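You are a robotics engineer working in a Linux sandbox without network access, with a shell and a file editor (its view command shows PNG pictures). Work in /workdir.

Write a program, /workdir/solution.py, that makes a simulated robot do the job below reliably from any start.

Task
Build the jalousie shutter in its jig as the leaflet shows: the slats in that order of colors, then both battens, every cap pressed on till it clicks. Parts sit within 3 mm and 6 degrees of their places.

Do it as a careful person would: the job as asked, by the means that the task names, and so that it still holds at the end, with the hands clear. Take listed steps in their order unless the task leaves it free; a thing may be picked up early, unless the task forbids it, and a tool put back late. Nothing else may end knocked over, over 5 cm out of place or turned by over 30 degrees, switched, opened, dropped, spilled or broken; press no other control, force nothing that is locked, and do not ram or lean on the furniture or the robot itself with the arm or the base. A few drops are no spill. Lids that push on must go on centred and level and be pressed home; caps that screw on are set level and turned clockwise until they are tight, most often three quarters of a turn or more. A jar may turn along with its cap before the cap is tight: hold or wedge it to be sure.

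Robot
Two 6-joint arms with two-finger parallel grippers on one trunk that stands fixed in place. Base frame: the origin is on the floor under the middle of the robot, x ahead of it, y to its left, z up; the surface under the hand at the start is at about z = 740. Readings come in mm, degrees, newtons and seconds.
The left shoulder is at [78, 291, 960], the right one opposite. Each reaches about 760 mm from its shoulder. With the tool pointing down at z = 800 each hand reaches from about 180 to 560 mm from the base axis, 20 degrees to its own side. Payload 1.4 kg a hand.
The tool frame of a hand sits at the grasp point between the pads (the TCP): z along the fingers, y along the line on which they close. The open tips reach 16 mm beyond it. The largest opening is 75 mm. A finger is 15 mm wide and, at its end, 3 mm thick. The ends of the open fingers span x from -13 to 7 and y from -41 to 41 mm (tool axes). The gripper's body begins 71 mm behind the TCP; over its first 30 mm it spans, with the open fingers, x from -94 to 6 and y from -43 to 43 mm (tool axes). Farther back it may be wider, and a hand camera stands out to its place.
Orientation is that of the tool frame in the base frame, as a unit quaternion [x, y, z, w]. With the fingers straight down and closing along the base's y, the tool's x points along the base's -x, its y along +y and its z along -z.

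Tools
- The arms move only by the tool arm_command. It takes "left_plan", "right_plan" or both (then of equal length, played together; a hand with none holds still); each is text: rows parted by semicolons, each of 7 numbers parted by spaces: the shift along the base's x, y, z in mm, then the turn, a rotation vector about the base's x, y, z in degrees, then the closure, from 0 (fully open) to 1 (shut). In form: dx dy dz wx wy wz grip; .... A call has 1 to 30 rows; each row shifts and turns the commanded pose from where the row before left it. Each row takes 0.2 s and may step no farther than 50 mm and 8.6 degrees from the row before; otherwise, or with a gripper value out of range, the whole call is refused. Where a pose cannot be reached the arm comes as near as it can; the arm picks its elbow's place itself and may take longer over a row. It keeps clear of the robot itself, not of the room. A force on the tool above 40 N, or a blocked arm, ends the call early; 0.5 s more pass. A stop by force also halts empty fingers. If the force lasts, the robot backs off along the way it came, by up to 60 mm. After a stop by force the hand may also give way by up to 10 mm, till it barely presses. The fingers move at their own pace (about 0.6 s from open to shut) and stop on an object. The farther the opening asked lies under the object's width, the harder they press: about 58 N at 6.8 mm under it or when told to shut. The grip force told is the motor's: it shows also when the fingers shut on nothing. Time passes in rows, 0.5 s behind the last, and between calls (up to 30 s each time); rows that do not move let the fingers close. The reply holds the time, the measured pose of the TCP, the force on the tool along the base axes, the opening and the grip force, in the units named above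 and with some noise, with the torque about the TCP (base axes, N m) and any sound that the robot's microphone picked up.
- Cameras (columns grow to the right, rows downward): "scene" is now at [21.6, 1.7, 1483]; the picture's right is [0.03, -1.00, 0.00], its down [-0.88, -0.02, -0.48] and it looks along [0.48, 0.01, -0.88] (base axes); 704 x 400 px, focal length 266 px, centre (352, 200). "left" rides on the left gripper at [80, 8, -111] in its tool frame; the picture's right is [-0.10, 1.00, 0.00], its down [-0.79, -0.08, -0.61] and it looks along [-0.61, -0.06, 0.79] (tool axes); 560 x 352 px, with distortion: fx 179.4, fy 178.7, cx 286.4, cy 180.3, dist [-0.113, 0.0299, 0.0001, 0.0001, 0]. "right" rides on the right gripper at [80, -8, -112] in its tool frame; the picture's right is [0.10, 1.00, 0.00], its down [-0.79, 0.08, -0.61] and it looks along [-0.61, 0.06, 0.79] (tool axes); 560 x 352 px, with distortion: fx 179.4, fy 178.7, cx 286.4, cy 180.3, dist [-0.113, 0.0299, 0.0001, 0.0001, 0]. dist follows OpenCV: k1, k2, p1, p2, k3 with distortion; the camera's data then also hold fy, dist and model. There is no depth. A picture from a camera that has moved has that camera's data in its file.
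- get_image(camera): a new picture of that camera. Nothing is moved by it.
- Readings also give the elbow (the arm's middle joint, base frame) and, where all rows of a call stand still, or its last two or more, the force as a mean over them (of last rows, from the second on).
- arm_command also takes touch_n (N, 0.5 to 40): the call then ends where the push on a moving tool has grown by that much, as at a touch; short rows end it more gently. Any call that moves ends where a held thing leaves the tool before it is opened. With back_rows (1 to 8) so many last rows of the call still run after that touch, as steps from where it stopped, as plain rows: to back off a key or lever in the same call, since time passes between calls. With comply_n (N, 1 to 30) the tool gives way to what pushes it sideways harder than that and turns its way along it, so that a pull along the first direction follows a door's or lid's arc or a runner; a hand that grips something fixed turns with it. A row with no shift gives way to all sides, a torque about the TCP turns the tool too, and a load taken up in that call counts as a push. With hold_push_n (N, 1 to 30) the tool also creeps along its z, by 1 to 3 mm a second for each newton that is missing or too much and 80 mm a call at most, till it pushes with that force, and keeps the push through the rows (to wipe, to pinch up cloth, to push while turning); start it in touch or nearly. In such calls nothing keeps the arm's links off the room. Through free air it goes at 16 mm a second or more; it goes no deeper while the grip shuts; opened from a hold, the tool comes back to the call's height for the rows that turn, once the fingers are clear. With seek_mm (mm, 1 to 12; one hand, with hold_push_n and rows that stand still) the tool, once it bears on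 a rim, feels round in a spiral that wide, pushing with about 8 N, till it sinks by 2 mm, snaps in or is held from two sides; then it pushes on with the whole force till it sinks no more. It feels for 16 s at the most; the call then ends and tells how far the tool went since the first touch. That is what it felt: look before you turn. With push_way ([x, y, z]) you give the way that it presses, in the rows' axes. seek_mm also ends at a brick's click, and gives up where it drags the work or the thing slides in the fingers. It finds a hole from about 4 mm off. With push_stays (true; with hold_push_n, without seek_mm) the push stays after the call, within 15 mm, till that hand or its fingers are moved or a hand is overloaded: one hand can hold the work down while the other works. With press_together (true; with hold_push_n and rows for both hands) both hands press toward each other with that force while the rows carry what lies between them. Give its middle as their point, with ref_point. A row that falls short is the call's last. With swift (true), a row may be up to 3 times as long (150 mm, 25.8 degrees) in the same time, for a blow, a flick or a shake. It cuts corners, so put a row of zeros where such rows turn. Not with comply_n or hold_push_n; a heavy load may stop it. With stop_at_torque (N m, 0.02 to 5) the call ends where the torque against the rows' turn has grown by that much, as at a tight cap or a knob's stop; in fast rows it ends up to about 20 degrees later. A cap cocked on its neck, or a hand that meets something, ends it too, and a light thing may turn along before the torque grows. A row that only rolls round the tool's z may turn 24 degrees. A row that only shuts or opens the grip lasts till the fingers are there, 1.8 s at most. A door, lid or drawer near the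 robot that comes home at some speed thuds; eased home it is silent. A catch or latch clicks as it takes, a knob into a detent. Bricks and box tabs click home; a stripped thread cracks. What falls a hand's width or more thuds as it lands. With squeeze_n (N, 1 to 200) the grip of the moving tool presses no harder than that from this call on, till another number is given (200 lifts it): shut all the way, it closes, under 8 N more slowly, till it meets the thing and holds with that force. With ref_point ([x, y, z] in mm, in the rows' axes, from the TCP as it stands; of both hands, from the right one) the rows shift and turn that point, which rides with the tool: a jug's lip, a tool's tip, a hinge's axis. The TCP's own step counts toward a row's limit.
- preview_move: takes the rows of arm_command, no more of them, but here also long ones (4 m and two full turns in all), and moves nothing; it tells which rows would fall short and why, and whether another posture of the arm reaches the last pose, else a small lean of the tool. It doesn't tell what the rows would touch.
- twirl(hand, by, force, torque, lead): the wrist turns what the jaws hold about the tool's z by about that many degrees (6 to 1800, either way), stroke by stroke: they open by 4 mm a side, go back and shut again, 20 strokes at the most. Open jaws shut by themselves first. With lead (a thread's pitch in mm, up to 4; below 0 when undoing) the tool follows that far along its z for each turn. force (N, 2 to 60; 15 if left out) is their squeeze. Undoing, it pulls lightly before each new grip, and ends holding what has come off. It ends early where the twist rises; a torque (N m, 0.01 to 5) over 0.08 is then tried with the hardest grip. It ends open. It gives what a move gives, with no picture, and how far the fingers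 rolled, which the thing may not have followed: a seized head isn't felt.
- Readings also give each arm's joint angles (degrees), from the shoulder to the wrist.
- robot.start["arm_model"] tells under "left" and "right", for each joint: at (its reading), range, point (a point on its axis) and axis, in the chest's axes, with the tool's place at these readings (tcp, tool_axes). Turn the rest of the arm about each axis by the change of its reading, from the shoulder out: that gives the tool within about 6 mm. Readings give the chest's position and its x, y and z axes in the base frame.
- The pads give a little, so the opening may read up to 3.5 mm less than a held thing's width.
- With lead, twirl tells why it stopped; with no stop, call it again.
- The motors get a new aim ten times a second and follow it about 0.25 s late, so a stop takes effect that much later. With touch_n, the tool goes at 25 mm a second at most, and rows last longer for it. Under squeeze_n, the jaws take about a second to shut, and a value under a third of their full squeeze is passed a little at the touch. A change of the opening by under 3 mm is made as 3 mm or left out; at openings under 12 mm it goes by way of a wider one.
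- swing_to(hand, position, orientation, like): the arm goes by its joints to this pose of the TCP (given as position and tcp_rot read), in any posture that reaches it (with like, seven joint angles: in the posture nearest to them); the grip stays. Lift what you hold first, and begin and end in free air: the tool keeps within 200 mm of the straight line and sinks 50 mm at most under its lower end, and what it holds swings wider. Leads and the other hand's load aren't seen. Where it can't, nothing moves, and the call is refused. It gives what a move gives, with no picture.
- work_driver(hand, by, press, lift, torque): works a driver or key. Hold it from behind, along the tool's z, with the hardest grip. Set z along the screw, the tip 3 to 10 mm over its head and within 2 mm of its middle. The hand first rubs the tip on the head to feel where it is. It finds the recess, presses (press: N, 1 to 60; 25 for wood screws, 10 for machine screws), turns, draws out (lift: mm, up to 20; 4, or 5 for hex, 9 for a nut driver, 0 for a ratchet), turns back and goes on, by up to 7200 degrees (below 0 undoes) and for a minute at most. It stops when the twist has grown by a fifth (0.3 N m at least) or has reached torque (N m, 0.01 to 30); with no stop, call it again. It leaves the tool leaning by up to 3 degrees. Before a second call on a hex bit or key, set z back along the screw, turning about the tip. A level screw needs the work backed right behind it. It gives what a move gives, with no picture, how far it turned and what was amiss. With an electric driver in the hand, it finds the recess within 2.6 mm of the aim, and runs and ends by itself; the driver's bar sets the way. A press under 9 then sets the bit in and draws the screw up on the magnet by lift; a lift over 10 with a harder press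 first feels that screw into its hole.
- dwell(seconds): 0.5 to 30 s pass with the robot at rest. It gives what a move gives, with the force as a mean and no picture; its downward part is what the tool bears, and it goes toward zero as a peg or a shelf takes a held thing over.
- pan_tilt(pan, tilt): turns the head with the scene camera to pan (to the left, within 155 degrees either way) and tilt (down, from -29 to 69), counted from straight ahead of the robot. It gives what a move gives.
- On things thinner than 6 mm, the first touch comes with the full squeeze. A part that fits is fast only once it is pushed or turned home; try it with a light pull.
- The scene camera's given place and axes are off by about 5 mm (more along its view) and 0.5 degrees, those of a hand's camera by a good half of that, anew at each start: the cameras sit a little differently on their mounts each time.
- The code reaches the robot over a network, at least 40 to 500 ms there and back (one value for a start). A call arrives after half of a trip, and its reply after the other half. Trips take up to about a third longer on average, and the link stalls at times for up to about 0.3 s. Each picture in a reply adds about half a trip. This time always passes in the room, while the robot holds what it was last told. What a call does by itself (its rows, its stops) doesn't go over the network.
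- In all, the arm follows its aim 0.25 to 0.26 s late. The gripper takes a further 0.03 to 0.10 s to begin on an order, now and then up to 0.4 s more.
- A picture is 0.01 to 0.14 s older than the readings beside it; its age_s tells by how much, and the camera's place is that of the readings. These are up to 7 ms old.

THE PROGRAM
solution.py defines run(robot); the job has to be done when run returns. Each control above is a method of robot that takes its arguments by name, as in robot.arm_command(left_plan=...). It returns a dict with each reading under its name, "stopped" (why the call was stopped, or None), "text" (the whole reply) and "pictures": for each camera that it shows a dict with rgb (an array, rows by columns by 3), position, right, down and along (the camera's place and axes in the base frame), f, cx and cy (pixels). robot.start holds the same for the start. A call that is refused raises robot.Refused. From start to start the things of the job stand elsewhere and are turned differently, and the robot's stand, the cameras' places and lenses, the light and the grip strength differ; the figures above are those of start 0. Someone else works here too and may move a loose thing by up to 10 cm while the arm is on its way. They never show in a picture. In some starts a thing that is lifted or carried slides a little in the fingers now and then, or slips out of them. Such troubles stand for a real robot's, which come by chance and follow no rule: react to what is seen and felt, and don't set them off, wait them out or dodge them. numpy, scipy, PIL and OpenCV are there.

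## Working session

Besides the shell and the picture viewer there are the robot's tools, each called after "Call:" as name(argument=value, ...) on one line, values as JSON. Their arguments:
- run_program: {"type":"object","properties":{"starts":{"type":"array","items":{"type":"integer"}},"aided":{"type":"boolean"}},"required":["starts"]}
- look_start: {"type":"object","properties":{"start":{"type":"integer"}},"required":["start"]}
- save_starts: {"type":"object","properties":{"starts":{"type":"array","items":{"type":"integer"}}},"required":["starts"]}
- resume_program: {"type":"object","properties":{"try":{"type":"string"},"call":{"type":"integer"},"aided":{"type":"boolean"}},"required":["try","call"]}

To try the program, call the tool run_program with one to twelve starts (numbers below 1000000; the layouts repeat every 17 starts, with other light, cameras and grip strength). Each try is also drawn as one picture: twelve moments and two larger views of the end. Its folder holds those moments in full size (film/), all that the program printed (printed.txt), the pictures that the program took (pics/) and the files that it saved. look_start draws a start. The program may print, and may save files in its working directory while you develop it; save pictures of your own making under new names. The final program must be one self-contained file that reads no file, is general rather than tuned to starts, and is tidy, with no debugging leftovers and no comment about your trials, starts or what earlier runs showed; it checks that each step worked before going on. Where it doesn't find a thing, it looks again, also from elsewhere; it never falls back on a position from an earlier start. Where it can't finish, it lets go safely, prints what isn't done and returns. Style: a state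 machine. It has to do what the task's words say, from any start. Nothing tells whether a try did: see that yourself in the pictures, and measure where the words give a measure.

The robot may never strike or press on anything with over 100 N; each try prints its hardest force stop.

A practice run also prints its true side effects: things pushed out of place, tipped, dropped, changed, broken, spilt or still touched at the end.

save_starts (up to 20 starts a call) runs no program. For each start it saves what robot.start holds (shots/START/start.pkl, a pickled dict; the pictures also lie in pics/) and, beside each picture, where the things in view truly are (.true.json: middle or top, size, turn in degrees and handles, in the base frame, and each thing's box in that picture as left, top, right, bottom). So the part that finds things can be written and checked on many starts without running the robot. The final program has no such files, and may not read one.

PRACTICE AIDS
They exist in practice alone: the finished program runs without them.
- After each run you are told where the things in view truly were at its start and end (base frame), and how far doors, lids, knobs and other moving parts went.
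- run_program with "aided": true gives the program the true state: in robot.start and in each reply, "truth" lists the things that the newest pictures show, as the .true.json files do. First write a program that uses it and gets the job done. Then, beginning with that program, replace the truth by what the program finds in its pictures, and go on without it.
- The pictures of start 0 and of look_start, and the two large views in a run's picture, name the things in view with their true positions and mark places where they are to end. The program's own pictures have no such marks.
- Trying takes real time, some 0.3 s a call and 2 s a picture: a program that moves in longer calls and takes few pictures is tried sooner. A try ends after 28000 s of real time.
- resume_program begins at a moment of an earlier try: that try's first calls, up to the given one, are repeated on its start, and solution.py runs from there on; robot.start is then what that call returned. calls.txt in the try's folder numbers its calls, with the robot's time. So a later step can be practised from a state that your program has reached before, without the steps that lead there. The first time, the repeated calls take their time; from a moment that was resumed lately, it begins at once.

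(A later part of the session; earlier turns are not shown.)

```bash
cd /workdir && ls -la . src tmp | head -100 && cat src/a_geo.py
```

```text
.:
total 48
drwxr-xr-x  8 agent agent 4096 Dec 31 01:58 .
drwxr-xr-x 22 root  root  4096 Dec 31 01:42 ..
-rw-r--r--  1 agent agent 1473 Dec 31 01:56 kin0.py
-rw-r--r--  1 agent agent  747 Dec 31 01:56 mont.py
drwxr-xr-x  2 agent agent 4096 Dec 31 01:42 pics
drwxr-xr-x 23 agent agent 4096 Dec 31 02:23 runs
drwxr-xr-x 35 agent agent 4096 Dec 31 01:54 shots
-rw-r--r--  1 agent agent 3952 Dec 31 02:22 solution.py
drwxr-xr-x  2 agent agent 4096 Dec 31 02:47 src
drwxr-xr-x  3 agent agent 4096 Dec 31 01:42 start0
drwxr-xr-x  2 agent agent 4096 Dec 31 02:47 tmp
-rw-r--r--  1 agent agent  800 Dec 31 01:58 zoom.py

src:
total 84
drwxr-xr-x 2 agent agent  4096 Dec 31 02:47 .
drwxr-xr-x 8 agent agent  4096 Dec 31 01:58 ..
-rw-r--r-- 1 agent agent 10335 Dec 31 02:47 a_geo.py
-rw-r--r-- 1 agent agent 12087 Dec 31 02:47 b_see.py
-rw-r--r-- 1 agent agent  3685 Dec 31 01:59 base0.py
-rw-r--r-- 1 agent agent 17872 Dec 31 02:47 c_kin.py
-rw-r--r-- 1 agent agent  7251 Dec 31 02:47 d_survey.py
-rw-r--r-- 1 agent agent 18389 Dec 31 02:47 e_plan.py

tmp:
total 39848
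drwxr-xr-x 2 agent agent     4096 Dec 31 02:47 .
drwxr-xr-x 8 agent agent     4096 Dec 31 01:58 ..
-rw-r--r-- 1 agent agent    86223 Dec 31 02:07 D.pkl
-rw-r--r-- 1 agent agent   580751 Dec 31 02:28 D2.pkl
-rw-r--r-- 1 agent agent     2769 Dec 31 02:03 ba0.py
-rw-r--r-- 1 agent agent     1207 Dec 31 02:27 common.py
-rw-r--r-- 1 agent agent     2355 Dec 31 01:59 e2.py
-rw-r--r-- 1 agent agent     1874 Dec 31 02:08 e3.py
-rw-r--r-- 1 agent agent      267 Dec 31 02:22 e4.py
-rw-r--r-- 1 agent agent     6592 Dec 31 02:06 ed0.py
-rw-r--r-- 1 agent agent     1396 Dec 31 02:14 fing.py
-rw-r--r-- 1 agent agent      865 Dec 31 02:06 fit1.py
-rw-r--r-- 1 agent agent     2044 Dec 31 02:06 fit2.py
-rw-r--r-- 1 agent agent      906 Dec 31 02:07 fit3.py
-rw-r--r-- 1 agent agent 30682538 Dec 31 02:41 ims.pkl
-rw-r--r-- 1 agent agent      605 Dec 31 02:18 lag.py
-rw-r--r-- 1 agent agent     1369 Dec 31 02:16 lay.py
-rw-r--r-- 1 agent agent  3099115 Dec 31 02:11 m0.png
-rw-r--r-- 1 agent agent  2407229 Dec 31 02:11 m1.png
-rw-r--r-- 1 agent agent  2221077 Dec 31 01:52 m2.png
-rw-r--r-- 1 agent agent     1948 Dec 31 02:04 reach.py
-rw-r--r-- 1 agent agent      809 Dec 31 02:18 stiff.py
-rw-r--r-- 1 agent agent      659 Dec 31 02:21 t1.py
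-rw-r--r-- 1 agent agent     1328 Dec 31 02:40 t10.py
-rw-r--r-- 1 agent agent     1200 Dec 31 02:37 t11.py
-rw-r--r-- 1 agent agent      656 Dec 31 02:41 t12.py
-rw-r--r-- 1 agent agent     2465 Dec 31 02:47 t13.py
-rw-r--r-- 1 agent agent      995 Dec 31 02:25 t2.py
-rw-r--r-- 1 agent agent      582 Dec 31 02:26 t3.py
-rw-r--r-- 1 agent agent      981 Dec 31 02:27 t4.py
-rw-r--r-- 1 agent agent     1545 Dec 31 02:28 t5.py
-rw-r--r-- 1 agent agent      554 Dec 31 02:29 t6.py
-rw-r--r-- 1 agent agent     2039 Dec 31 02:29 t7.py
-rw-r--r-- 1 agent agent      923 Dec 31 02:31 t8.py
-rw-r--r-- 1 agent agent     3272 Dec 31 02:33 t9.py
-rw-r--r-- 1 agent agent  1591995 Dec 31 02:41 z.png
"""Builds the jalousie shutter in its jig: six slats, two battens, four caps.

The shutter frame is the reference for everything. Cameras and parts are located by fitting
the edges of solid models to the pictures, and each arm is calibrated against the frame as
it works. Lengths are in mm, angles in degrees, and poses are 4 x 4 matrices in the base frame.
"""
import itertools

import cv2
import numpy as np
from scipy.sparse.csgraph import dijkstra
from scipy.spatial import ConvexHull
from scipy.spatial.transform import Rotation

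X, Y, Z = 0, 1, 2
TABLE = 740.0


# ---------------------------------------------------------------- poses

def shift(x=0.0, y=0.0, z=0.0):
    offset = np.stack(np.broadcast_arrays(x, y, z), -1)
    pose = np.tile(np.eye(4), offset.shape[:-1] + (1, 1))
    pose[..., :3, 3] = offset
    return pose


def turn(axis, degrees):
    angle = np.radians(degrees)
    i, j = (axis + 1) % 3, (axis + 2) % 3
    pose = np.tile(np.eye(4), np.shape(angle) + (1, 1))
    pose[..., i, i] = pose[..., j, j] = np.cos(angle)
    pose[..., j, i], pose[..., i, j] = np.sin(angle), -np.sin(angle)
    return pose


def inverse(pose):
    return np.linalg.inv(pose)


def carry(pose, points):
    return points @ np.swapaxes(pose[..., :3, :3], -1, -2) + pose[..., None, :3, 3]


def difference(start, end):
    """The shift and the rotation vector, along the base axes, from one pose to another."""
    rotation = Rotation.from_matrix(end[..., :3, :3] @ np.swapaxes(start[..., :3, :3], -1, -2))
    return np.concatenate([end[..., :3, 3] - start[..., :3, 3], rotation.as_rotvec(degrees=True)], -1)


def moved(pose, step):
    """A pose after a shift and a turn, both along the base axes."""
    step = np.asarray(step, float)
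    result = pose.copy()
    result[..., :3, :3] = Rotation.from_rotvec(step[..., 3:], degrees=True).as_matrix() @ pose[..., :3, :3]
    result[..., :3, 3] += step[..., :3]
    return result


def gap(start, end):
    """The distance and the angle between two poses."""
    step = difference(start, end)
    return norm(step[..., :3]), norm(step[..., 3:])


def norm(vectors):
    return np.linalg.norm(vectors, axis=-1)


def unit(vectors):
    return vectors / (norm(vectors)[..., None] + 1e-9)


def grid(*axes):
    return np.array(list(itertools.product(*axes)), float)


DOWN = turn(Y, 180.0)


# ---------------------------------------------------------------- solids

class Solid:
    """A convex body, given by its corners."""

    def __init__(self, corners):
        hull = ConvexHull(corners)
        self.corners = hull.points[hull.vertices]
        self.middle = (self.corners.min(0) + self.corners.max(0)) / 2
        self.extent = self.corners.max(0) - self.middle
        self.triangles = hull.points[hull.simplices]
        self.planes, face = np.unique(hull.equations.round(5) + 0.0, axis=0, return_inverse=True)
        edges = [(np.delete(hull.simplices[a], k), face[a], face[b])
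                 for a, beside in enumerate(hull.neighbors) for k, b in enumerate(beside) if face[a] < face[b]]
        self.edges = hull.points[np.array([edge[0] for edge in edges])]
        self.sides = np.array([edge[1:] for edge in edges])

    def distance(self, points):
        """A lower bound of the distance from each point; negative inside."""
        return (points @ self.planes[:, :3].T + self.planes[:, 3]).max(-1)

    def hides(self, points, eye, grown):
        """Tells for each point whether the grown solid lies between it and the eye."""
        height = points @ self.planes[:, :3].T + self.planes[:, 3] - grown
        rise = (eye - points) @ self.planes[:, :3].T + 1e-9
        crossing = -height / rise
        enters = np.where(rise < 0, crossing, 1.0 / norm(eye - points)[:, None]).max(1)
        return enters < np.where(rise > 0, crossing, 1.0).min(1)

    def outline(self, eye, spacing):
        """Rows of point, tangent and inward direction along the silhouette."""
        facing = self.planes[:, :3] @ eye + self.planes[:, 3] > 0
        rims = self.edges[facing[self.sides[:, 0]] != facing[self.sides[:, 1]]]
        return np.array([(point, unit(b - a), self.corners.mean(0) - point)
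                         for a, b in rims for point in along(a, b, spacing)]).reshape(-1, 3, 3)

    def skin(self, spacing):
        """Points spread over the surface."""
        points = [self.corners]
        for triangle in self.triangles:
            count = int(norm(triangle - np.roll(triangle, 1, 0)).max() / spacing * 2) + 1
            shares = np.array([(i, j, count - i - j) for i in range(count + 1) for j in range(count + 1 - i)])
            points.append(shares @ triangle / count)
        points = np.vstack(points)
        first = np.unique((points / spacing).round(), axis=0, return_index=True)[1]
        return points[np.union1d(first, np.arange(len(self.corners)))]


def along(a, b, spacing):
    count = max(1, int(norm(b - a) / spacing + 0.5))
    return a + (b - a) * (np.arange(count)[:, None] + 0.5) / count


def box(xs, ys, zs):
    return Solid(grid(xs, ys, zs))


def lathe(profile, x=0.0, y=0.0, facets=16):
    angles = np.linspace(0, 2 * np.pi, facets, endpoint=False)
    return Solid([(x + r * np.cos(a), y + r * np.sin(a), z) for r, z in profile for a in angles])


class Thing:
    """A rigid thing in the room. One with a colour can be located by its edges."""
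    spacing = 6.0

    def __init__(self, solids, pose, colour=None):
        self.solids, self.pose, self.colour = solids, pose, colour

    def edges(self, eye):
        return np.concatenate([solid.outline(eye, self.spacing) for solid in self.solids])

    def place(self):
        return self.pose[:3, 3]


def distance(points, things, far=60.0):
    """About how far each point is from the nearest thing, up to `far`."""
    flat = np.reshape(points, (-1, 3))
    result = np.full(len(flat), far)
    for thing in things:
        local = carry(inverse(thing.pose), flat)
        for solid in thing.solids:
            near = np.flatnonzero((np.abs(local - solid.middle) < solid.extent + far).all(1))
            result[near] = np.minimum(result[near], solid.distance(local[near]))
    return result.reshape(np.shape(points)[:-1])


# ---------------------------------------------------------------- the kit

FRAME_HALF, FRAME_INSIDE, FRAME_TOP = (98.0, 152.0), (66.7, 122.0), 47.0
GROOVES, GROOVE_SLANT, GROOVE_WIDTH = -105.0 + 36.0 * np.arange(6), 35.0, 7.8
PINS, PIN_RADIUS, PIN_TOP = grid((82.5, -82.5), (-110.0, 110.0)), 2.8, 64.0
SLAT_HALF = np.array([75.0, 3.5, 23.0])
BATTEN_HALF = np.array([152.0, 15.5, 4.0])
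CAP_RADIUS, CAP_HEIGHT = 7.8, 13.0
SLAT_STANDS, HOLDER_PITCH = 31.0, 40.0
SLAT_COLOURS = ('red', 'yellow', 'blue')


class Frame(Thing):
    """The shutter frame, with its origin on the table, x across its rails and y toward its knob."""

    def __init__(self, pose):
        (xo, yo), (xi, yi), top = FRAME_HALF, FRAME_INSIDE, FRAME_TOP
        solids = [box((s * xi, s * xo), (-yo, yo), (0, top)) for s in (1, -1)]
        solids += [box((-xo, xo), (s * yi, s * yo), (0, top)) for s in (1, -1)]
        solids.append(lathe([(10, top), (10, 65)], y=137.0, facets=8))
        super().__init__(solids, pose, 'white')
        up, slope = (0, 0, 1), np.tan(np.radians(GROOVE_SLANT))
        half = GROOVE_WIDTH / 2 / np.cos(np.radians(GROOVE_SLANT))
        lines = [((-xo, -148, top), (-xo, 148, top), (1, 0, 0), up), ((-xo, -115, 0), (-xo, 115, 0), up, (-1, 0, 0))]
        for s in (1, -1):
            lines += [((-94, s * yo, top), (94, s * yo, top), (0, -s, 0), up),
                      ((-63, s * yi, top), (63, s * yi, top), (0, s, 0), up),
                      ((-60, s * yi, 0), (60, s * yi, 0), up, (0, -s, 0)),
                      ((s * xi, -115, 0), (s * xi, 115, 0), up, (-s, 0, 0)),
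                      ((s * xi, 90, top), (s * xi, 118, top), (s, 0, 0), up)]
            lines += [((s * xi, y + 11, top), (s * xi, y + 24, top), (s, 0, 0), up) for y in GROOVES[:-1]]
            lines += [((s * xi, y + w * half + slope * (top - 8), 8), (s * xi, y + w * half + slope * 10, top - 10),
                       (0, w, 0), (-s, 0, 0)) for y in GROOVES for w in (1, -1)]
        self.marks = np.array([(point, unit(b - a), bright, face) for a, b, bright, face in np.array(lines, float)
                               for point in along(a, b, 6.0 if a[Z] + b[Z] else 18.0)])

    def edges(self, eye):
        facing = (unit(eye - self.marks[:, 0]) * self.marks[:, 3]).sum(1) > 0.12
        return self.marks[facing, :3]


class Jig(Thing):
    def __init__(self, pose):
        corners = [box((x * 72, x * 122), (y * 126, y * 176), (0, 12)) for x, y in grid((1, -1), (1, -1))]
        super().__init__(corners, pose)


class Pins(Thing):
    spacing = 2.5

    def __init__(self, pose):
        profile = [(PIN_RADIUS, FRAME_TOP), (PIN_RADIUS, PIN_TOP - 0.6), (PIN_RADIUS - 0.6, PIN_TOP)]
        super().__init__([lathe(profile, x, y, 10) for x, y in PINS], pose, 'brass')


class Slat(Thing):
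    """Its x runs along its length, y through its thickness and z across its width."""
    SOLID = box(*zip(-SLAT_HALF, SLAT_HALF))

    def __init__(self, pose, colour):
        super().__init__([self.SOLID], pose, colour)

    def stands(self):
        return abs(self.pose[Z, Z]) > 0.9


class Holder(Thing):
    """The piece of the holder that a slat stands in."""
    SOLIDS = [box((-45, 45), (-HOLDER_PITCH / 2, HOLDER_PITCH / 2), (-SLAT_STANDS, 22 - SLAT_STANDS))]

    def __init__(self, slat_pose):
        super().__init__(self.SOLIDS, slat_pose)


class Batten(Thing):
    """Its x runs along its length, y across its width and z along its holes."""
    SOLID = box(*zip(-BATTEN_HALF, BATTEN_HALF))

    def __init__(self, pose):
        super().__init__([self.SOLID], pose, 'green')


class Cap(Thing):
    """Its z runs from its mouth to its dome."""
    SOLID = lathe([(CAP_RADIUS, -6.5), (CAP_RADIUS, 3.5), (6.5, 4.9), (3.5, 6.1), (0.5, 6.5)])
    spacing = 2.0

    def __init__(self, pose):
        super().__init__([self.SOLID], pose, 'brass')


class Leaflet(Thing):
    """It stands on its lower edge; its y runs to the left and its z up the sheet."""
    LEAN, RAISED = 30.0, 13.0
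    SOLIDS = [box((0, 4), (-210, 210), (0, 297))]

    def __init__(self, pose):
        super().__init__(self.SOLIDS, pose, 'white')
```

```bash
cd /workdir && cat src/b_see.py
```

```text
# ---------------------------------------------------------------- pictures

# Hue, its tolerance, and the saturation from which a colour counts in full.
HUES = {'red': (3, 12, 0.5), 'yellow': (48, 10, 0.55), 'blue': (218, 22, 0.35), 'green': (143, 20, 0.35),
        'brass': (42, 22, 0.45)}


def sample(image, pixels):
    where = pixels.reshape(len(pixels), -1, 2).astype(np.float32)
    values = cv2.remap(image, where[..., 0], where[..., 1], cv2.INTER_LINEAR, borderMode=cv2.BORDER_REPLICATE)
    return values.reshape(pixels.shape[:-1] + image.shape[2:])


def white_balanced(rgb):
    pixels = rgb[::4, ::4].reshape(-1, 3) + 1
    greys = pixels[(pixels.min(1) > 0.75 * pixels.max(1)) & (pixels.min(1) > 50)]
    return rgb / np.median(greys / greys.mean(1, keepdims=True), 0) if len(greys) > 200 else rgb


class Lens:
    def __init__(self, picture):
        self.focal = np.array([picture['f'], picture.get('fy', picture['f'])], float)
        self.centre = np.array([picture['cx'], picture['cy']], float)
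        self.distortion = np.array(picture.get('dist', np.zeros(5)), float)
        self.size = np.array(picture['rgb'].shape[1::-1])

    def pixels(self, points):
        """Where points, given in the camera's axes, appear."""
        flat = points[..., :2] / np.maximum(points[..., 2:], 1.0)
        square = np.minimum((flat ** 2).sum(-1, keepdims=True), 25.0)
        k1, k2, p1, p2, k3 = self.distortion
        skew = 2 * flat[..., :1] * flat[..., 1:] * (p1, p2) + (square + 2 * flat ** 2) * (p2, p1)
        return (flat * (1 + square * (k1 + square * (k2 + square * k3))) + skew) * self.focal + self.centre

    def rays(self, pixels):
        flat = (np.asarray(pixels, float).reshape(-1, 1, 2) - self.centre) / self.focal
        flat = cv2.undistortPointsIter(flat, np.eye(3), self.distortion, None, None, (cv2.TERM_CRITERIA_COUNT, 30, 0))
        return unit(np.c_[flat[:, 0], np.ones(len(flat))])

    def covers(self, points, border=4):
        pixels = self.pixels(points)
        return (points[..., Z] > 15) & (pixels > border).all(-1) & (pixels < self.size - 1 - border).all(-1)


def camera_pose(picture):
    pose = shift(*picture['position'])
    axes = np.array([picture['right'], picture['down'], picture['along']], float).T
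    pose[:3, :3] = Rotation.from_matrix(axes).as_matrix()
    return pose


def hidden(points, eye, things, grown):
    result = np.zeros(len(points), bool)
    for thing in things:
        back = inverse(thing.pose)
        local, local_eye = carry(back, points), carry(back, eye[None])[0]
        for solid in thing.solids:
            result |= solid.hides(local, local_eye, grown)
    return result


class View:
    """A camera at a pose, the robot's parts that may be in its way, and its picture once it is taken."""

    def __init__(self, lens, pose, robot_parts, rgb=None):
        self.lens, self.pose, self.robot_parts, self.shades = lens, pose, robot_parts, {}
        if rgb is not None:
            self.rgb = white_balanced(np.asarray(rgb, np.float32))
            self.hue, saturation, value = cv2.split(cv2.cvtColor(self.rgb, cv2.COLOR_RGB2HSV))
            self.saturation = saturation * value / (value + 8)

    def shade(self, colour):
        """An image that rises by about one from the surroundings into a thing of this colour."""
        if colour not in self.shades:
            if colour in ('white', 'black'):
                self.shades[colour] = self.rgb.min(2) / 20 if colour == 'white' else self.rgb.max(2) / -30
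            else:
                hue, tolerance, full = HUES[colour]
                off = np.abs((self.hue - hue + 180) % 360 - 180)
                self.shades[colour] = (np.clip((tolerance - off) / 5 + 1, 0, 1)
                                       * np.clip(self.saturation / full * 1.6 - 0.6, 0, 1.3))
        return self.shades[colour]

    def project(self, points):
        return self.lens.pixels(carry(inverse(self.pose), points))

    def on_level(self, pixels, height):
        """Where the rays through these pixels meet a level plane."""
        rays, eye = self.lens.rays(pixels) @ self.pose[:3, :3].T, self.pose[:3, 3]
        return eye + rays * (height - eye[Z]) / np.minimum(rays[:, Z:], -1e-3)

    def shows(self, points, others):
        eye = self.pose[:3, 3]
        return (self.lens.covers(carry(inverse(self.pose), points))
                & ~hidden(points, eye, others, 0.5) & ~hidden(points, eye, self.robot_parts, 1.5))


class Edges:
    """The edge points of a thing that a view should show."""

    def __init__(self, view, thing, things):
        self.view, self.thing = view, thing
        rows = thing.edges(carry(inverse(thing.pose), view.pose[None, :3, 3])[0])
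        points, eye = carry(thing.pose, rows[:, 0]), view.pose[:3, 3]
        rows = rows[view.shows(points, [other for other in things if other is not thing])
                    & ~hidden(points, eye, [thing], -0.2)]
        self.points = carry(thing.pose, rows[:, 0])
        self.pixels = view.project(self.points)
        slopes = np.stack([(view.project(self.points + 0.01 * axis) - self.pixels) * 100 for axis in np.eye(3)], 2)
        tangent, inward = (np.einsum('nij,nj->ni', slopes, rows[:, k] @ thing.pose[:3, :3].T) for k in (1, 2))
        self.tangents = unit(tangent)
        self.normals = self.tangents[:, ::-1] * (-1, 1)
        self.normals *= np.sign((self.normals * inward).sum(1))[:, None]
        self.gradients = np.einsum('ni,nij->nj', self.normals, slopes)
        self.offsets = self.trust = np.zeros(len(rows))

    def slopes(self, mover):
        """How the points move along their normals, in pixels, as the thing or the camera moves."""
        lever = np.cross(self.points - mover.pose[:3, 3], self.gradients) * np.radians(1)
        return np.c_[self.gradients, lever] * (-1 if mover is self.view else 1)

    def search(self, reach):
        """Finds the picture's edge near each point, along its normal."""
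        if not len(self.points):
            return self
        steps = np.arange(-np.ceil(reach) - 3, np.ceil(reach) + 3.1, 0.5)
        pixels = (self.pixels[:, None, None] + self.normals[:, None, None] * steps[:, None, None]
                  + self.tangents[:, None, None] * np.array([-0.8, 0, 0.8])[:, None])
        colours = sample(self.view.rgb, pixels).mean(2)
        shade = sample(self.view.shade(self.thing.colour), pixels).mean(2)
        change = colours[:, 2:] - colours[:, :-2]
        change = norm(change[:, :-2] + 2 * change[:, 1:-1] + change[:, 2:]) / 7
        before, peak, after, steps = change[:, :-2], change[:, 1:-1], change[:, 2:], steps[3:-3]
        trust = np.clip(shade[:, 5:-1] - shade[:, :-6], 0, 1) * np.clip(peak / 8 - 0.25, 0, 1)
        trust *= (peak >= before) & (peak > after)
        best = np.arange(len(trust)), (trust * np.sqrt(peak) * np.exp(-0.5 * (steps / reach) ** 2)).argmax(1)
        bend = np.minimum(before[best] - 2 * peak[best] + after[best], -1e-6)
        self.offsets = steps[best[1]] + np.clip(0.25 * (before[best] - after[best]) / bend, -0.5, 0.5)
        self.trust = trust[best]
        return self


def spread(mover, sizes, about=None):
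    """The covariance of a pose that may be off by these shifts and turns, along the axes of `about`."""
    about = shift(*mover.pose[:3, 3]) if about is None else about
    axes, slopes = about[:3, :3], np.zeros((6, 6))
    slopes[:3, :3] = slopes[3:, 3:] = axes
    slopes[:3, 3:] = np.cross(axes.T, mover.pose[:3, 3] - about[:3, 3]).T * np.radians(1)
    return slopes @ np.diag(np.square(sizes)) @ slopes.T


def blur(mover, pairs, things, covariance):
    """By how many pixels the edges may be off."""
    slopes = np.vstack([Edges(view, thing, things).slopes(mover) for view, thing in pairs])
    return np.sqrt(np.percentile(((slopes @ covariance) * slopes).sum(1), 80)) if len(slopes) else 0.0


class Fit:
    """Moves a thing or a camera until the pictured edges agree with the model's.

    `pairs` lists the views and things to compare, and `covariance` tells how far the pose may be off.
    """
    NOISE = 0.7

    def __init__(self, mover, pairs, things, covariance):
        start, prior = mover.pose, inverse(covariance)
        reach = np.clip(blur(mover, pairs, things, covariance) * 1.5, 2, 8)
        for radius in [*np.geomspace(reach, 1.5, 2 + int(np.log(reach) * 2.5)), 1.5]:
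            self.edges = [Edges(view, thing, things).search(radius) for view, thing in pairs]
            slopes = np.vstack([edges.slopes(mover) for edges in self.edges])
            offsets = np.concatenate([edges.offsets for edges in self.edges])
            trust = np.concatenate([edges.trust for edges in self.edges])
            step, pull = np.zeros(6), prior @ difference(mover.pose, start)
            for _ in range(5):
                weights = trust / (1 + ((offsets - slopes @ step) / (radius / 2.2)) ** 2) ** 2 / self.NOISE ** 2
                self.information = slopes.T @ (slopes * weights[:, None])
                step = np.linalg.solve(self.information + prior, slopes.T @ (weights * offsets) + pull)
            mover.pose = moved(mover.pose, step)
        misses = offsets - slopes @ step
        self.pose, self.pull = mover.pose, slopes.T @ (weights * misses)
        self.count = int(((np.abs(misses) < 0.8) & (trust > 0.25)).sum())
        self.share = self.count / max(len(misses), 1)
        self.covariance = inverse(self.information + prior)


def best_fit(mover, pairs, things, covariance, enough, tries):
    """Fits from the given pose and, until `enough` of the edges agree, from other likely ones."""
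    start, best, chance = mover.pose, None, np.random.default_rng(0)
    for attempt in range(tries):
        mover.pose = moved(start, chance.multivariate_normal(np.zeros(6), covariance) * (attempt > 0))
        fit = Fit(mover, pairs, things, covariance)
        if best is None or fit.count * fit.share > best.count * best.share:
            best = fit
        if best.share >= enough:
            break
    mover.pose = best.pose
    return best


def turn_to_frame(view, frame, things, swing):
    """Turns a camera, by up to `swing` about each axis, to where the frame's edges lie best."""
    edges = Edges(view, frame, things)
    if not len(edges.points):
        return
    light = cv2.GaussianBlur(view.rgb.min(2), (0, 0), 1.5)
    rise = np.dstack([cv2.Sobel(light, cv2.CV_32F, 1, 0), cv2.Sobel(light, cv2.CV_32F, 0, 1)]) / 8
    coarse, fine = np.arange(-swing, swing + 0.1, 1.5), np.arange(-swing, swing + 0.1, 0.6)
    turns = grid(fine, fine, coarse) @ view.pose[:3, :3].T
    flow = np.stack([edges.pixels - view.project(carry(moved(view.pose, np.r_[0, 0, 0, axis]) @ inverse(view.pose),
                                                       edges.points)) for axis in np.eye(3)])
    scores = []
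    for part in np.array_split(turns, 8):
        found = sample(rise, edges.pixels + np.tensordot(part, flow, 1))
        scores.append(np.tanh(((found * edges.normals).sum(2) - np.abs((found * edges.tangents).sum(2))) / 4).sum(1))
    view.pose = moved(view.pose, np.r_[0, 0, 0, turns[np.concatenate(scores).argmax()]])


def sweep(view, thing, things, reach, step, yaws=(0.0,), width=1.2):
    """Slides and turns a thing on the table to where its outline stands out most; tells how much it does."""
    steps = np.arange(-reach, reach + 0.1, step)
    offsets, shade = grid(steps, steps, (0,)), view.shade(thing.colour)
    start, best = thing.pose, (0.0, thing.pose)
    for yaw in yaws:
        thing.pose = moved(start, (0, 0, 0, 0, 0, yaw))
        edges = Edges(view, thing, things)
        few = slice(None, None, len(edges.points) // 70 + 1)
        if len(edges.points) > 5:
            pixels, across = view.project(edges.points[few] + offsets[:, None]), edges.normals[few] * width
            scores = np.clip(sample(shade, pixels + across) - sample(shade, pixels - across), -0.5, 1).mean(1)
            if scores.max() > best[0]:
                best = scores.max(), shift(*offsets[scores.argmax()]) @ thing.pose
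    thing.pose = best[1]
    return best[0]
```

```bash
cd /workdir && cat src/c_kin.py
```

```text
# ---------------------------------------------------------------- the arm's shape

UPPER_ARM, FOREARM, WRIST_LINK, ELBOW_BEND = 264.0, 252.24, 74.0, 13.76
TOOL_OFFSET = np.array([44.0, 0.0, 166.3])
JOINT_RANGE = np.array([[-148, 173], [-88, 118], [0, 160], [-88, 88], [10, 170], [-118, 118]], float)
STRAIGHTEST_ELBOW, LONGEST_SPAN = 20.0, 515.0
FULL_OPENING = 75.0


def shoulder(side):
    return np.array([60.0, -300.0 * side, 960.0])


def chain(side, joints):
    """The poses of the six joints and of the tool; `side` is 1 for the right arm and -1 for the left."""
    q = np.moveaxis(joints, -1, 0)
    steps = [shift(*shoulder(side)) @ turn(Z, side * q[0]),
             shift(20.0) @ turn(Y, q[1]),
             shift(z=UPPER_ARM) @ turn(Y, q[2] - ELBOW_BEND),
             shift(z=FOREARM) @ turn(Y, q[3] + ELBOW_BEND - 90),
             shift(WRIST_LINK) @ turn(Z, side * (90 - q[4])),
             turn(X, side * q[5]),
             turn(Y, 90.0) @ shift(*TOOL_OFFSET)]
    return np.stack(list(itertools.accumulate(steps, np.matmul)), -3)


def joint_axes(side, frames):
    return np.stack([frames[..., k, :3, axis] * sign for k, (axis, sign) in
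                     enumerate([(Z, side), (Y, 1), (Y, 1), (Y, 1), (Z, -side), (X, side)])], -2)


def jacobian(side, joints):
    """The tool's shift and turn for a degree of each joint."""
    frames = chain(side, joints)
    axes = joint_axes(side, frames)
    shifts = np.cross(axes, frames[..., 6:, :3, 3] - frames[..., :6, :3, 3]) * np.radians(1)
    return np.swapaxes(np.concatenate([shifts, axes], -1), -1, -2)


def solve_joints(side, pose):
    """The joint angles for a pose of the tool, and the distance from shoulder to wrist."""
    wrist = pose[..., :3, 3] - pose[..., :3, :3] @ TOOL_OFFSET - shoulder(side)
    yaw = np.degrees(np.arctan2(wrist[..., Y], wrist[..., X]))
    hand = turn(Z, -yaw) @ pose @ turn(Y, -90.0)
    pitch = np.arctan2(-hand[..., Z, X], hand[..., X, X])
    out = np.hypot(wrist[..., X], wrist[..., Y]) - WRIST_LINK * np.cos(pitch) - 20.0
    up = wrist[..., Z] + WRIST_LINK * np.sin(pitch)
    span = np.hypot(out, up)
    bend = np.arccos(np.clip((span ** 2 - UPPER_ARM ** 2 - FOREARM ** 2) / (2 * UPPER_ARM * FOREARM), -1, 1))
    shoulder = np.degrees(np.arctan2(out, up) - np.arctan2(FOREARM * np.sin(bend), UPPER_ARM + FOREARM * np.cos(bend)))
    elbow = np.degrees(bend) + ELBOW_BEND
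    swivel = np.degrees(np.arcsin(np.clip(hand[..., Y, X], -1, 1)))
    roll = np.degrees(np.arctan2(-hand[..., Y, Z], hand[..., Y, Y]))
    return np.stack([side * yaw, shoulder, elbow, np.degrees(pitch) - shoulder - elbow + 90,
                     90 - side * swivel, side * roll], -1), span


def gravity_load(side, joints):
    """Roughly the torque, in N m, that the arm's own weight puts on each joint."""
    frames = chain(side, joints)
    places = frames[..., :3, 3]
    centres = np.stack([(places[..., 1, :] + places[..., 2, :]) / 2, (places[..., 2, :] + places[..., 3, :]) / 2,
                        places[..., 4, :], carry(frames[..., 6, :, :], np.array([[-35.0, 0, -100]]))[..., 0, :]], -2)
    weights = np.array([15.0, 10.0, 7.0, 8.0]) * (np.array([1, 2, 3, 5]) >= np.arange(6)[:, None])
    levers = weights @ centres - weights.sum(1)[:, None] * places[..., :6, :]
    return (np.cross(levers, (0, 0, -0.001)) * joint_axes(side, frames)).sum(-1)


def finger(side):
    """The tip, the shank and the root of a shut finger, in the tool's axes."""
    end, waist = grid((-3, 6), (0, 3.5 * side), (16,)), grid((-20, 6), (0, 6.5 * side), (-6,))
    root = grid((-62, 6), (side, 26 * side), (-58,))
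    return [Solid(np.vstack([end, waist])), Solid(np.vstack([waist, root])), box((-90, 6), (0, 26 * side), (-71, -58))]


def skin(solids, spacings, margins):
    """Rows of a point on these solids and the distance that it has to keep from things."""
    clouds = [solid.skin(spacing) for solid, spacing in zip(solids, spacings)]
    return np.vstack([np.c_[cloud, np.full(len(cloud), margin)] for cloud, margin in zip(clouds, margins)])


MOUNTS = {side: shift(80.0, -7.9 * side, -111.5) @ turn(Z, 90 - 5.6 * side) @ turn(X, -37.75) for side in (1, -1)}
FINGERS = {side: finger(side) for side in (1, -1)}
PALM = [box((-94, 6), (-45, 45), (-101, -63)), lathe([(33, -101), (33, -195)], x=-44.0, facets=8)]
CAMERA = {side: [Solid(carry(MOUNTS[side], grid((-11, 11), (-11, 11), (-22, 0)))),
                 Solid(np.vstack([centre + grid(*[(-4, 4)] * 3) for centre in ((-15, 0, -140), (84, -8 * side, -126))]))]
          for side in (1, -1)}
LINKS = {1: box((-40, 40), (-40, 40), (-30, UPPER_ARM + 30)), 2: box((-60, 35), (-38, 38), (-30, FOREARM + 25)),
         3: box((-30, WRIST_LINK + 30), (-38, 38), (-35, 60))}
FINGER_SKIN = skin(FINGERS[1], (7, 16, 35), (0.0, 1.5, 5.0))
PALM_SKIN = {side: skin(PALM + CAMERA[side], (35, 40, 14, 20), (7.0, 10.0, 3.0, 4.0)) for side in (1, -1)}
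LINK_SKIN = {joint: skin([solid], (55,), (10.0,)) for joint, solid in LINKS.items()}


class Jaws(Thing):
    """The outline of the wide open gripper, as the camera on it sees it."""

    def __init__(self, side):
        super().__init__([], np.eye(4), 'black')
        jaw = np.array([((6.5, 40.35, 11.6), (6.5, 42.5, -0.55), (0, -1, 0)),
                        ((6.5, 43.45, -9.3), (6.5, 50.15, -25.7), (0, -1, 0)),
                        ((-12.9, 37.15, 5.3), (-35.1, 38.35, -19.4), (0, 1, 0))])
        palm = np.array([((5.7, 9, -63.6), (5.7, 24, -63.6), (0, 0, -1)), ((5.7, -3, -71.4), (5.7, -13, -71.3), (0, 0, -1))])
        lines = np.vstack([jaw, jaw * (1, -1, 1), palm * (1, -side, 1)])
        self.marks = np.array([(point, unit(b - a), inward) for a, b, inward in lines for point in np.linspace(a, b, 10)])

    def edges(self, eye):
        return self.marks


# ---------------------------------------------------------------- the arm's errors

class Calibration:
    """A Kalman filter for where the links truly are, given what the motors read."""
    BASE, OFFSET, SAG, PLAY, TOOL, PASSING = range(6)
    SPREAD = np.array([(10, 10, 3, 0.4, 0.6, 0.8), (1.5,) * 6, (0.001, 0.05, 0.05, 0.5, 0.5, 0.5), (0.06,) * 6,
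                       (2, 2, 2, 0.6, 0.6, 0.6), (0.15, 0.06, 0.06, 0.12, 0.1, 0.1)])

    def __init__(self, side):
        self.side, self.mount = side, MOUNTS[side]
        self.state = np.zeros((6, 6))
        self.state[self.PLAY] = 0.15, 0.07, 0.03, 0.05, 0.08, 0.05
        self.covariance = np.diag(self.SPREAD.ravel() ** 2)

    def error(self, joints, sense):
        """By how much the links differ from the motors, which last turned in the given sense."""
        state = self.state
        return (state[self.OFFSET] + state[self.SAG] * gravity_load(self.side, joints)
                - state[self.PLAY] * sense + state[self.PASSING])

    def ends(self):
        """The corrections at the arm's base and at its tool."""
        middle = shift(550.0, 0.0, TABLE)
        return moved(middle, self.state[self.BASE]) @ inverse(middle), moved(np.eye(4), self.state[self.TOOL])

    def frames(self, angles):
        base, tool = self.ends()
        frames = base @ chain(self.side, angles)
        frames[..., 6, :, :] = frames[..., 6, :, :] @ tool
        return frames

    def solve(self, poses):
        """The links' angles for poses of the tool, and how many degrees or mm these leave to the limits."""
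        base, tool = self.ends()
        angles, span = solve_joints(self.side, inverse(base) @ poses @ inverse(tool))
        joints = angles - self.state[self.OFFSET]
        slack = np.minimum(joints - JOINT_RANGE[:, 0], JOINT_RANGE[:, 1] - joints).min(-1)
        return angles, np.minimum(slack, LONGEST_SPAN - span)

    def camera(self, joints, sense):
        return self.frames(joints + self.error(joints, sense))[6] @ self.mount

    def slopes(self, joints, sense):
        """How the camera's pose changes with each number of the state."""
        state, camera, columns = self.state, self.camera(joints, sense), []
        for change in np.eye(36).reshape(36, 6, 6) * 0.01:
            self.state = state + change
            columns.append(difference(camera, self.camera(joints, sense)) * 100)
        self.state = state
        return np.array(columns).T

    def travel(self, degrees):
        """Lets the errors that pass with each move fade."""
        keep = np.ones((6, 6))
        keep[self.PASSING] = np.exp(-(degrees + degrees.mean()) / 12)
        self.state = self.state * keep
        keep = keep.ravel()
        self.covariance = self.covariance * np.outer(keep, keep) + np.diag(self.SPREAD.ravel() ** 2 * (1 - keep ** 2))

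    def doubt(self, joints, sense):
        slopes = self.slopes(joints, sense)
        return slopes @ self.covariance @ slopes.T

    def learn(self, joints, sense, fit):
        start, prior = self.state, inverse(self.covariance)
        for _ in range(2):
            slopes = self.slopes(joints, sense)
            miss = difference(self.camera(joints, sense), fit.pose) + slopes @ (self.state - start).ravel()
            self.covariance = inverse(prior + slopes.T @ fit.information @ slopes)
            self.state = start + (self.covariance @ slopes.T @ (fit.information @ miss + fit.pull)).reshape(6, 6)

    def find_mount(self, lens, pictures):
        """Finds where the camera sits on the hand; in the brightest of several pictures only the gripper is dark."""
        view = View(lens, MOUNTS[self.side], [], np.max(pictures, 0))
        fit = best_fit(view, [(view, Jaws(self.side))], [], spread(view, (3, 3, 3, 0.3, 0.3, 0.3)), 0.93, 20)
        if fit.share < 0.7:
            raise Trouble('the fingers are not seen clearly')
        self.mount = view.pose


# ---------------------------------------------------------------- moving an arm

class Trouble(Exception):
    """A step did not work out."""


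class Link:
    """The robot and its latest readings."""

    def __init__(self, robot):
        self.robot, self.readings = robot, robot.start

    def call(self, control, **arguments):
        try:
            self.readings = getattr(self.robot, control)(**arguments)
        except self.robot.Refused as refusal:
            raise Trouble(f'{control} was refused: {refusal}') from refusal
        return self.readings

    def picture(self, camera):
        return self.robot.get_image(camera=camera)['pictures'][camera]


class Arm:
    """Leads the links along paths, making up for the joints' friction, play and softness."""
    STIFFNESS = np.radians([400.0, 400.0, 400.0, 18.0, 18.0, 18.0])

    def __init__(self, link, name):
        self.link, self.name, self.side = link, name, 1 if name == 'right' else -1
        self.calibration, self.lens = Calibration(self.side), Lens(link.readings['pictures'][name])
        self.friction, self.bias, self.sense = np.array([0.12, 0.42, 0.35, 0.8, 0.55, 0.52]), np.zeros(6), np.ones(6)
        self.opening, self.part, self.grip, self.width = FULL_OPENING, None, None, 0.0
        self.restart()

    def reading(self, name):
        return np.array(self.link.readings[f'{self.name}_{name}'])

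    def read_pose(self):
        pose = shift(*self.reading('position'))
        pose[:3, :3] = Rotation.from_quat(self.reading('tcp_rot')).as_matrix()
        return pose

    def restart(self):
        """Goes on from the measured pose, where the robot's own aim is not known."""
        self.order, self.adrift = self.read_pose(), True
        self.joints = solve_joints(self.side, self.order)[0]
        self.aim = self.turning_point = self.angles()

    def take_aim(self):
        """Tells the robot its aim outright; later rows then count from a known pose."""
        quaternion = Rotation.from_matrix(self.order[:3, :3]).as_quat()
        self.link.call('swing_to', hand=self.name, position=self.order[:3, 3].tolist(), orientation=quaternion.tolist())
        self.adrift = False

    def angles(self):
        return self.joints + self.calibration.error(self.joints, self.sense)

    def tool(self):
        return self.calibration.frames(self.angles())[6]

    def hand(self, tool, opening):
        fingers = [Thing(FINGERS[side], tool @ shift(y=side * opening / 2)) for side in (1, -1)]
        return fingers + [Thing(PALM, tool), Thing(CAMERA[self.side], tool)]

    def body(self, angles=None, opening=None):
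        """The arm as things: two fingers, the palm, the camera and the links."""
        frames = self.calibration.frames(self.angles() if angles is None else angles)
        return (self.hand(frames[6], self.reading('grip_width') if opening is None else opening)
                + [Thing([solid], frames[joint]) for joint, solid in LINKS.items()])

    def skin(self, tools, openings):
        """Points on the hand at each of these poses and openings, and the distance that each has to keep."""
        jaw = FINGER_SKIN[:, :3] + np.multiply.outer(openings, (0, 0.5, 0))[..., None, :]
        palm = PALM_SKIN[self.side]
        points = [carry(tools, jaw), carry(tools, jaw * (1, -1, 1)), carry(tools, palm[:, :3])]
        return np.concatenate(points, -2), np.r_[FINGER_SKIN[:, 3], FINGER_SKIN[:, 3], palm[:, 3]]

    def send(self, orders, **options):
        """Plays poses in the robot's own reckoning; returns all that it replied."""
        rows, replies = [], ''
        for order in orders:
            step = difference(self.order, order)
            pieces = int(max(norm(step[:3]) / 48, norm(step[3:]) / 8.3)) + 1
            rows += [' '.join(f'{value:.4f}' for value in (*step / pieces, 1 - self.opening / FULL_OPENING))] * pieces
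            self.order = order
        for first in range(0, len(rows), 30):
            reply = self.link.call('arm_command', **{f'{self.name}_plan': ';'.join(rows[first:first + 30])}, **options)
            replies += reply['text']
            if reply['stopped']:
                self.restart()
                self.carry_part()
                raise Trouble(reply['stopped'])
        self.joints = solve_joints(self.side, self.read_pose())[0]
        self.carry_part()
        return replies

    def carry_part(self):
        if self.part:
            self.part.pose = self.tool() @ inverse(self.grip)

    def follow(self, path, rest=2, push=(0.0, 0.0, 0.0), free=True):
        """Leads the links through a path of angles, a row for each, bearing down with `push` newtons."""
        orders = []
        for angles in path:
            ahead = (angles - self.turning_point) * self.sense
            self.sense = np.where(ahead < -0.08, -self.sense, self.sense)
            self.turning_point = np.where((ahead > 0) | (ahead < -0.08), angles, self.turning_point)
            self.calibration.travel(np.abs(angles - self.aim))
            self.aim, joints = angles, angles - self.calibration.error(angles, self.sense)
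            load = jacobian(self.side, angles)[:3].T @ push / np.radians(1000) / self.STIFFNESS
            order = joints + self.friction * self.sense + self.bias + load
            order[2] = max(order[2], STRAIGHTEST_ELBOW)
            orders.append(chain(self.side, order)[6])
        replies = self.send(orders + orders[-1:] * rest)
        if free:
            lag = np.clip(joints - self.joints, -1, 1)
            self.bias = self.bias + 0.45 * lag
            self.friction = np.clip(self.friction + 0.12 * lag * self.sense, 0.03, 2)
        return replies

    def steps(self, start, goal, pace):
        """Angles that lead straight to the goal, at about `pace` mm a row."""
        tools = self.calibration.frames(np.linspace(start, goal, 6))[:, 6]
        shifts, turns = gap(tools[:-1], tools[1:])
        count = int(max(shifts.max(), turns.max() * 5.5) * 5 / pace) + 1
        return list(np.linspace(start, goal, count + 1)[1:])

    def sweep_through(self, waypoints):
        """Moves briskly through waypoints in free air and eases into the last."""
        if self.adrift:
            self.take_aim()
        path = [self.aim]
        for waypoint in waypoints:
            path += self.steps(path[-1], waypoint, 36)
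        self.follow(path[1:-1] + [path[-1] + (path[-2] - path[-1]) * share for share in (0.4, 0.15, 0.05, 0)], rest=3)

    def line(self, pose, pace, **options):
        """Moves the tool on a straight line, at `pace` mm a row."""
        start = self.calibration.frames(self.aim)[6]
        step = difference(start, pose)
        count = int(max(norm(step[:3]), norm(step[3:]) * 3) / pace) + 1
        angles, slack = self.calibration.solve(np.array([moved(start, step * (k + 1) / count) for k in range(count)]))
        if slack.min() < -1:
            raise Trouble(f'the {self.name} arm cannot follow a line')
        return self.follow(angles, **options)

    def settle(self, pose, way):
        """Comes slowly to a pose along a way, so that every joint's friction and play are taken up."""
        for _ in range(3):
            (back, goal), slack = self.calibration.solve(np.array([shift(*-8 * way) @ pose, pose]))
            if slack.min() < -1:
                raise Trouble(f'the {self.name} arm cannot reach its pose')
            lead = np.where(np.abs(goal - back) > 0.1, goal - back, 0.1 * self.sense)
            back = goal - np.sign(lead) * np.maximum(np.abs(lead), 0.35)
            self.follow(self.steps(self.aim, back, 8) + list(np.linspace(back, goal, 5)))
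            miss, twist = gap(self.tool(), pose)
            if miss < 0.7 and twist < 0.3:
                return

    def set_jaws(self, opening):
        self.opening = float(np.clip(opening, 0, FULL_OPENING))
        self.send([self.order] * 4)
        return float(self.reading('grip_width'))

    def snap(self):
        """Takes a picture; its camera's data tell where the motors have come to rest."""
        picture = self.link.picture(self.name)
        self.joints = solve_joints(self.side, camera_pose(picture) @ inverse(MOUNTS[self.side]))[0]
        return picture['rgb']
```

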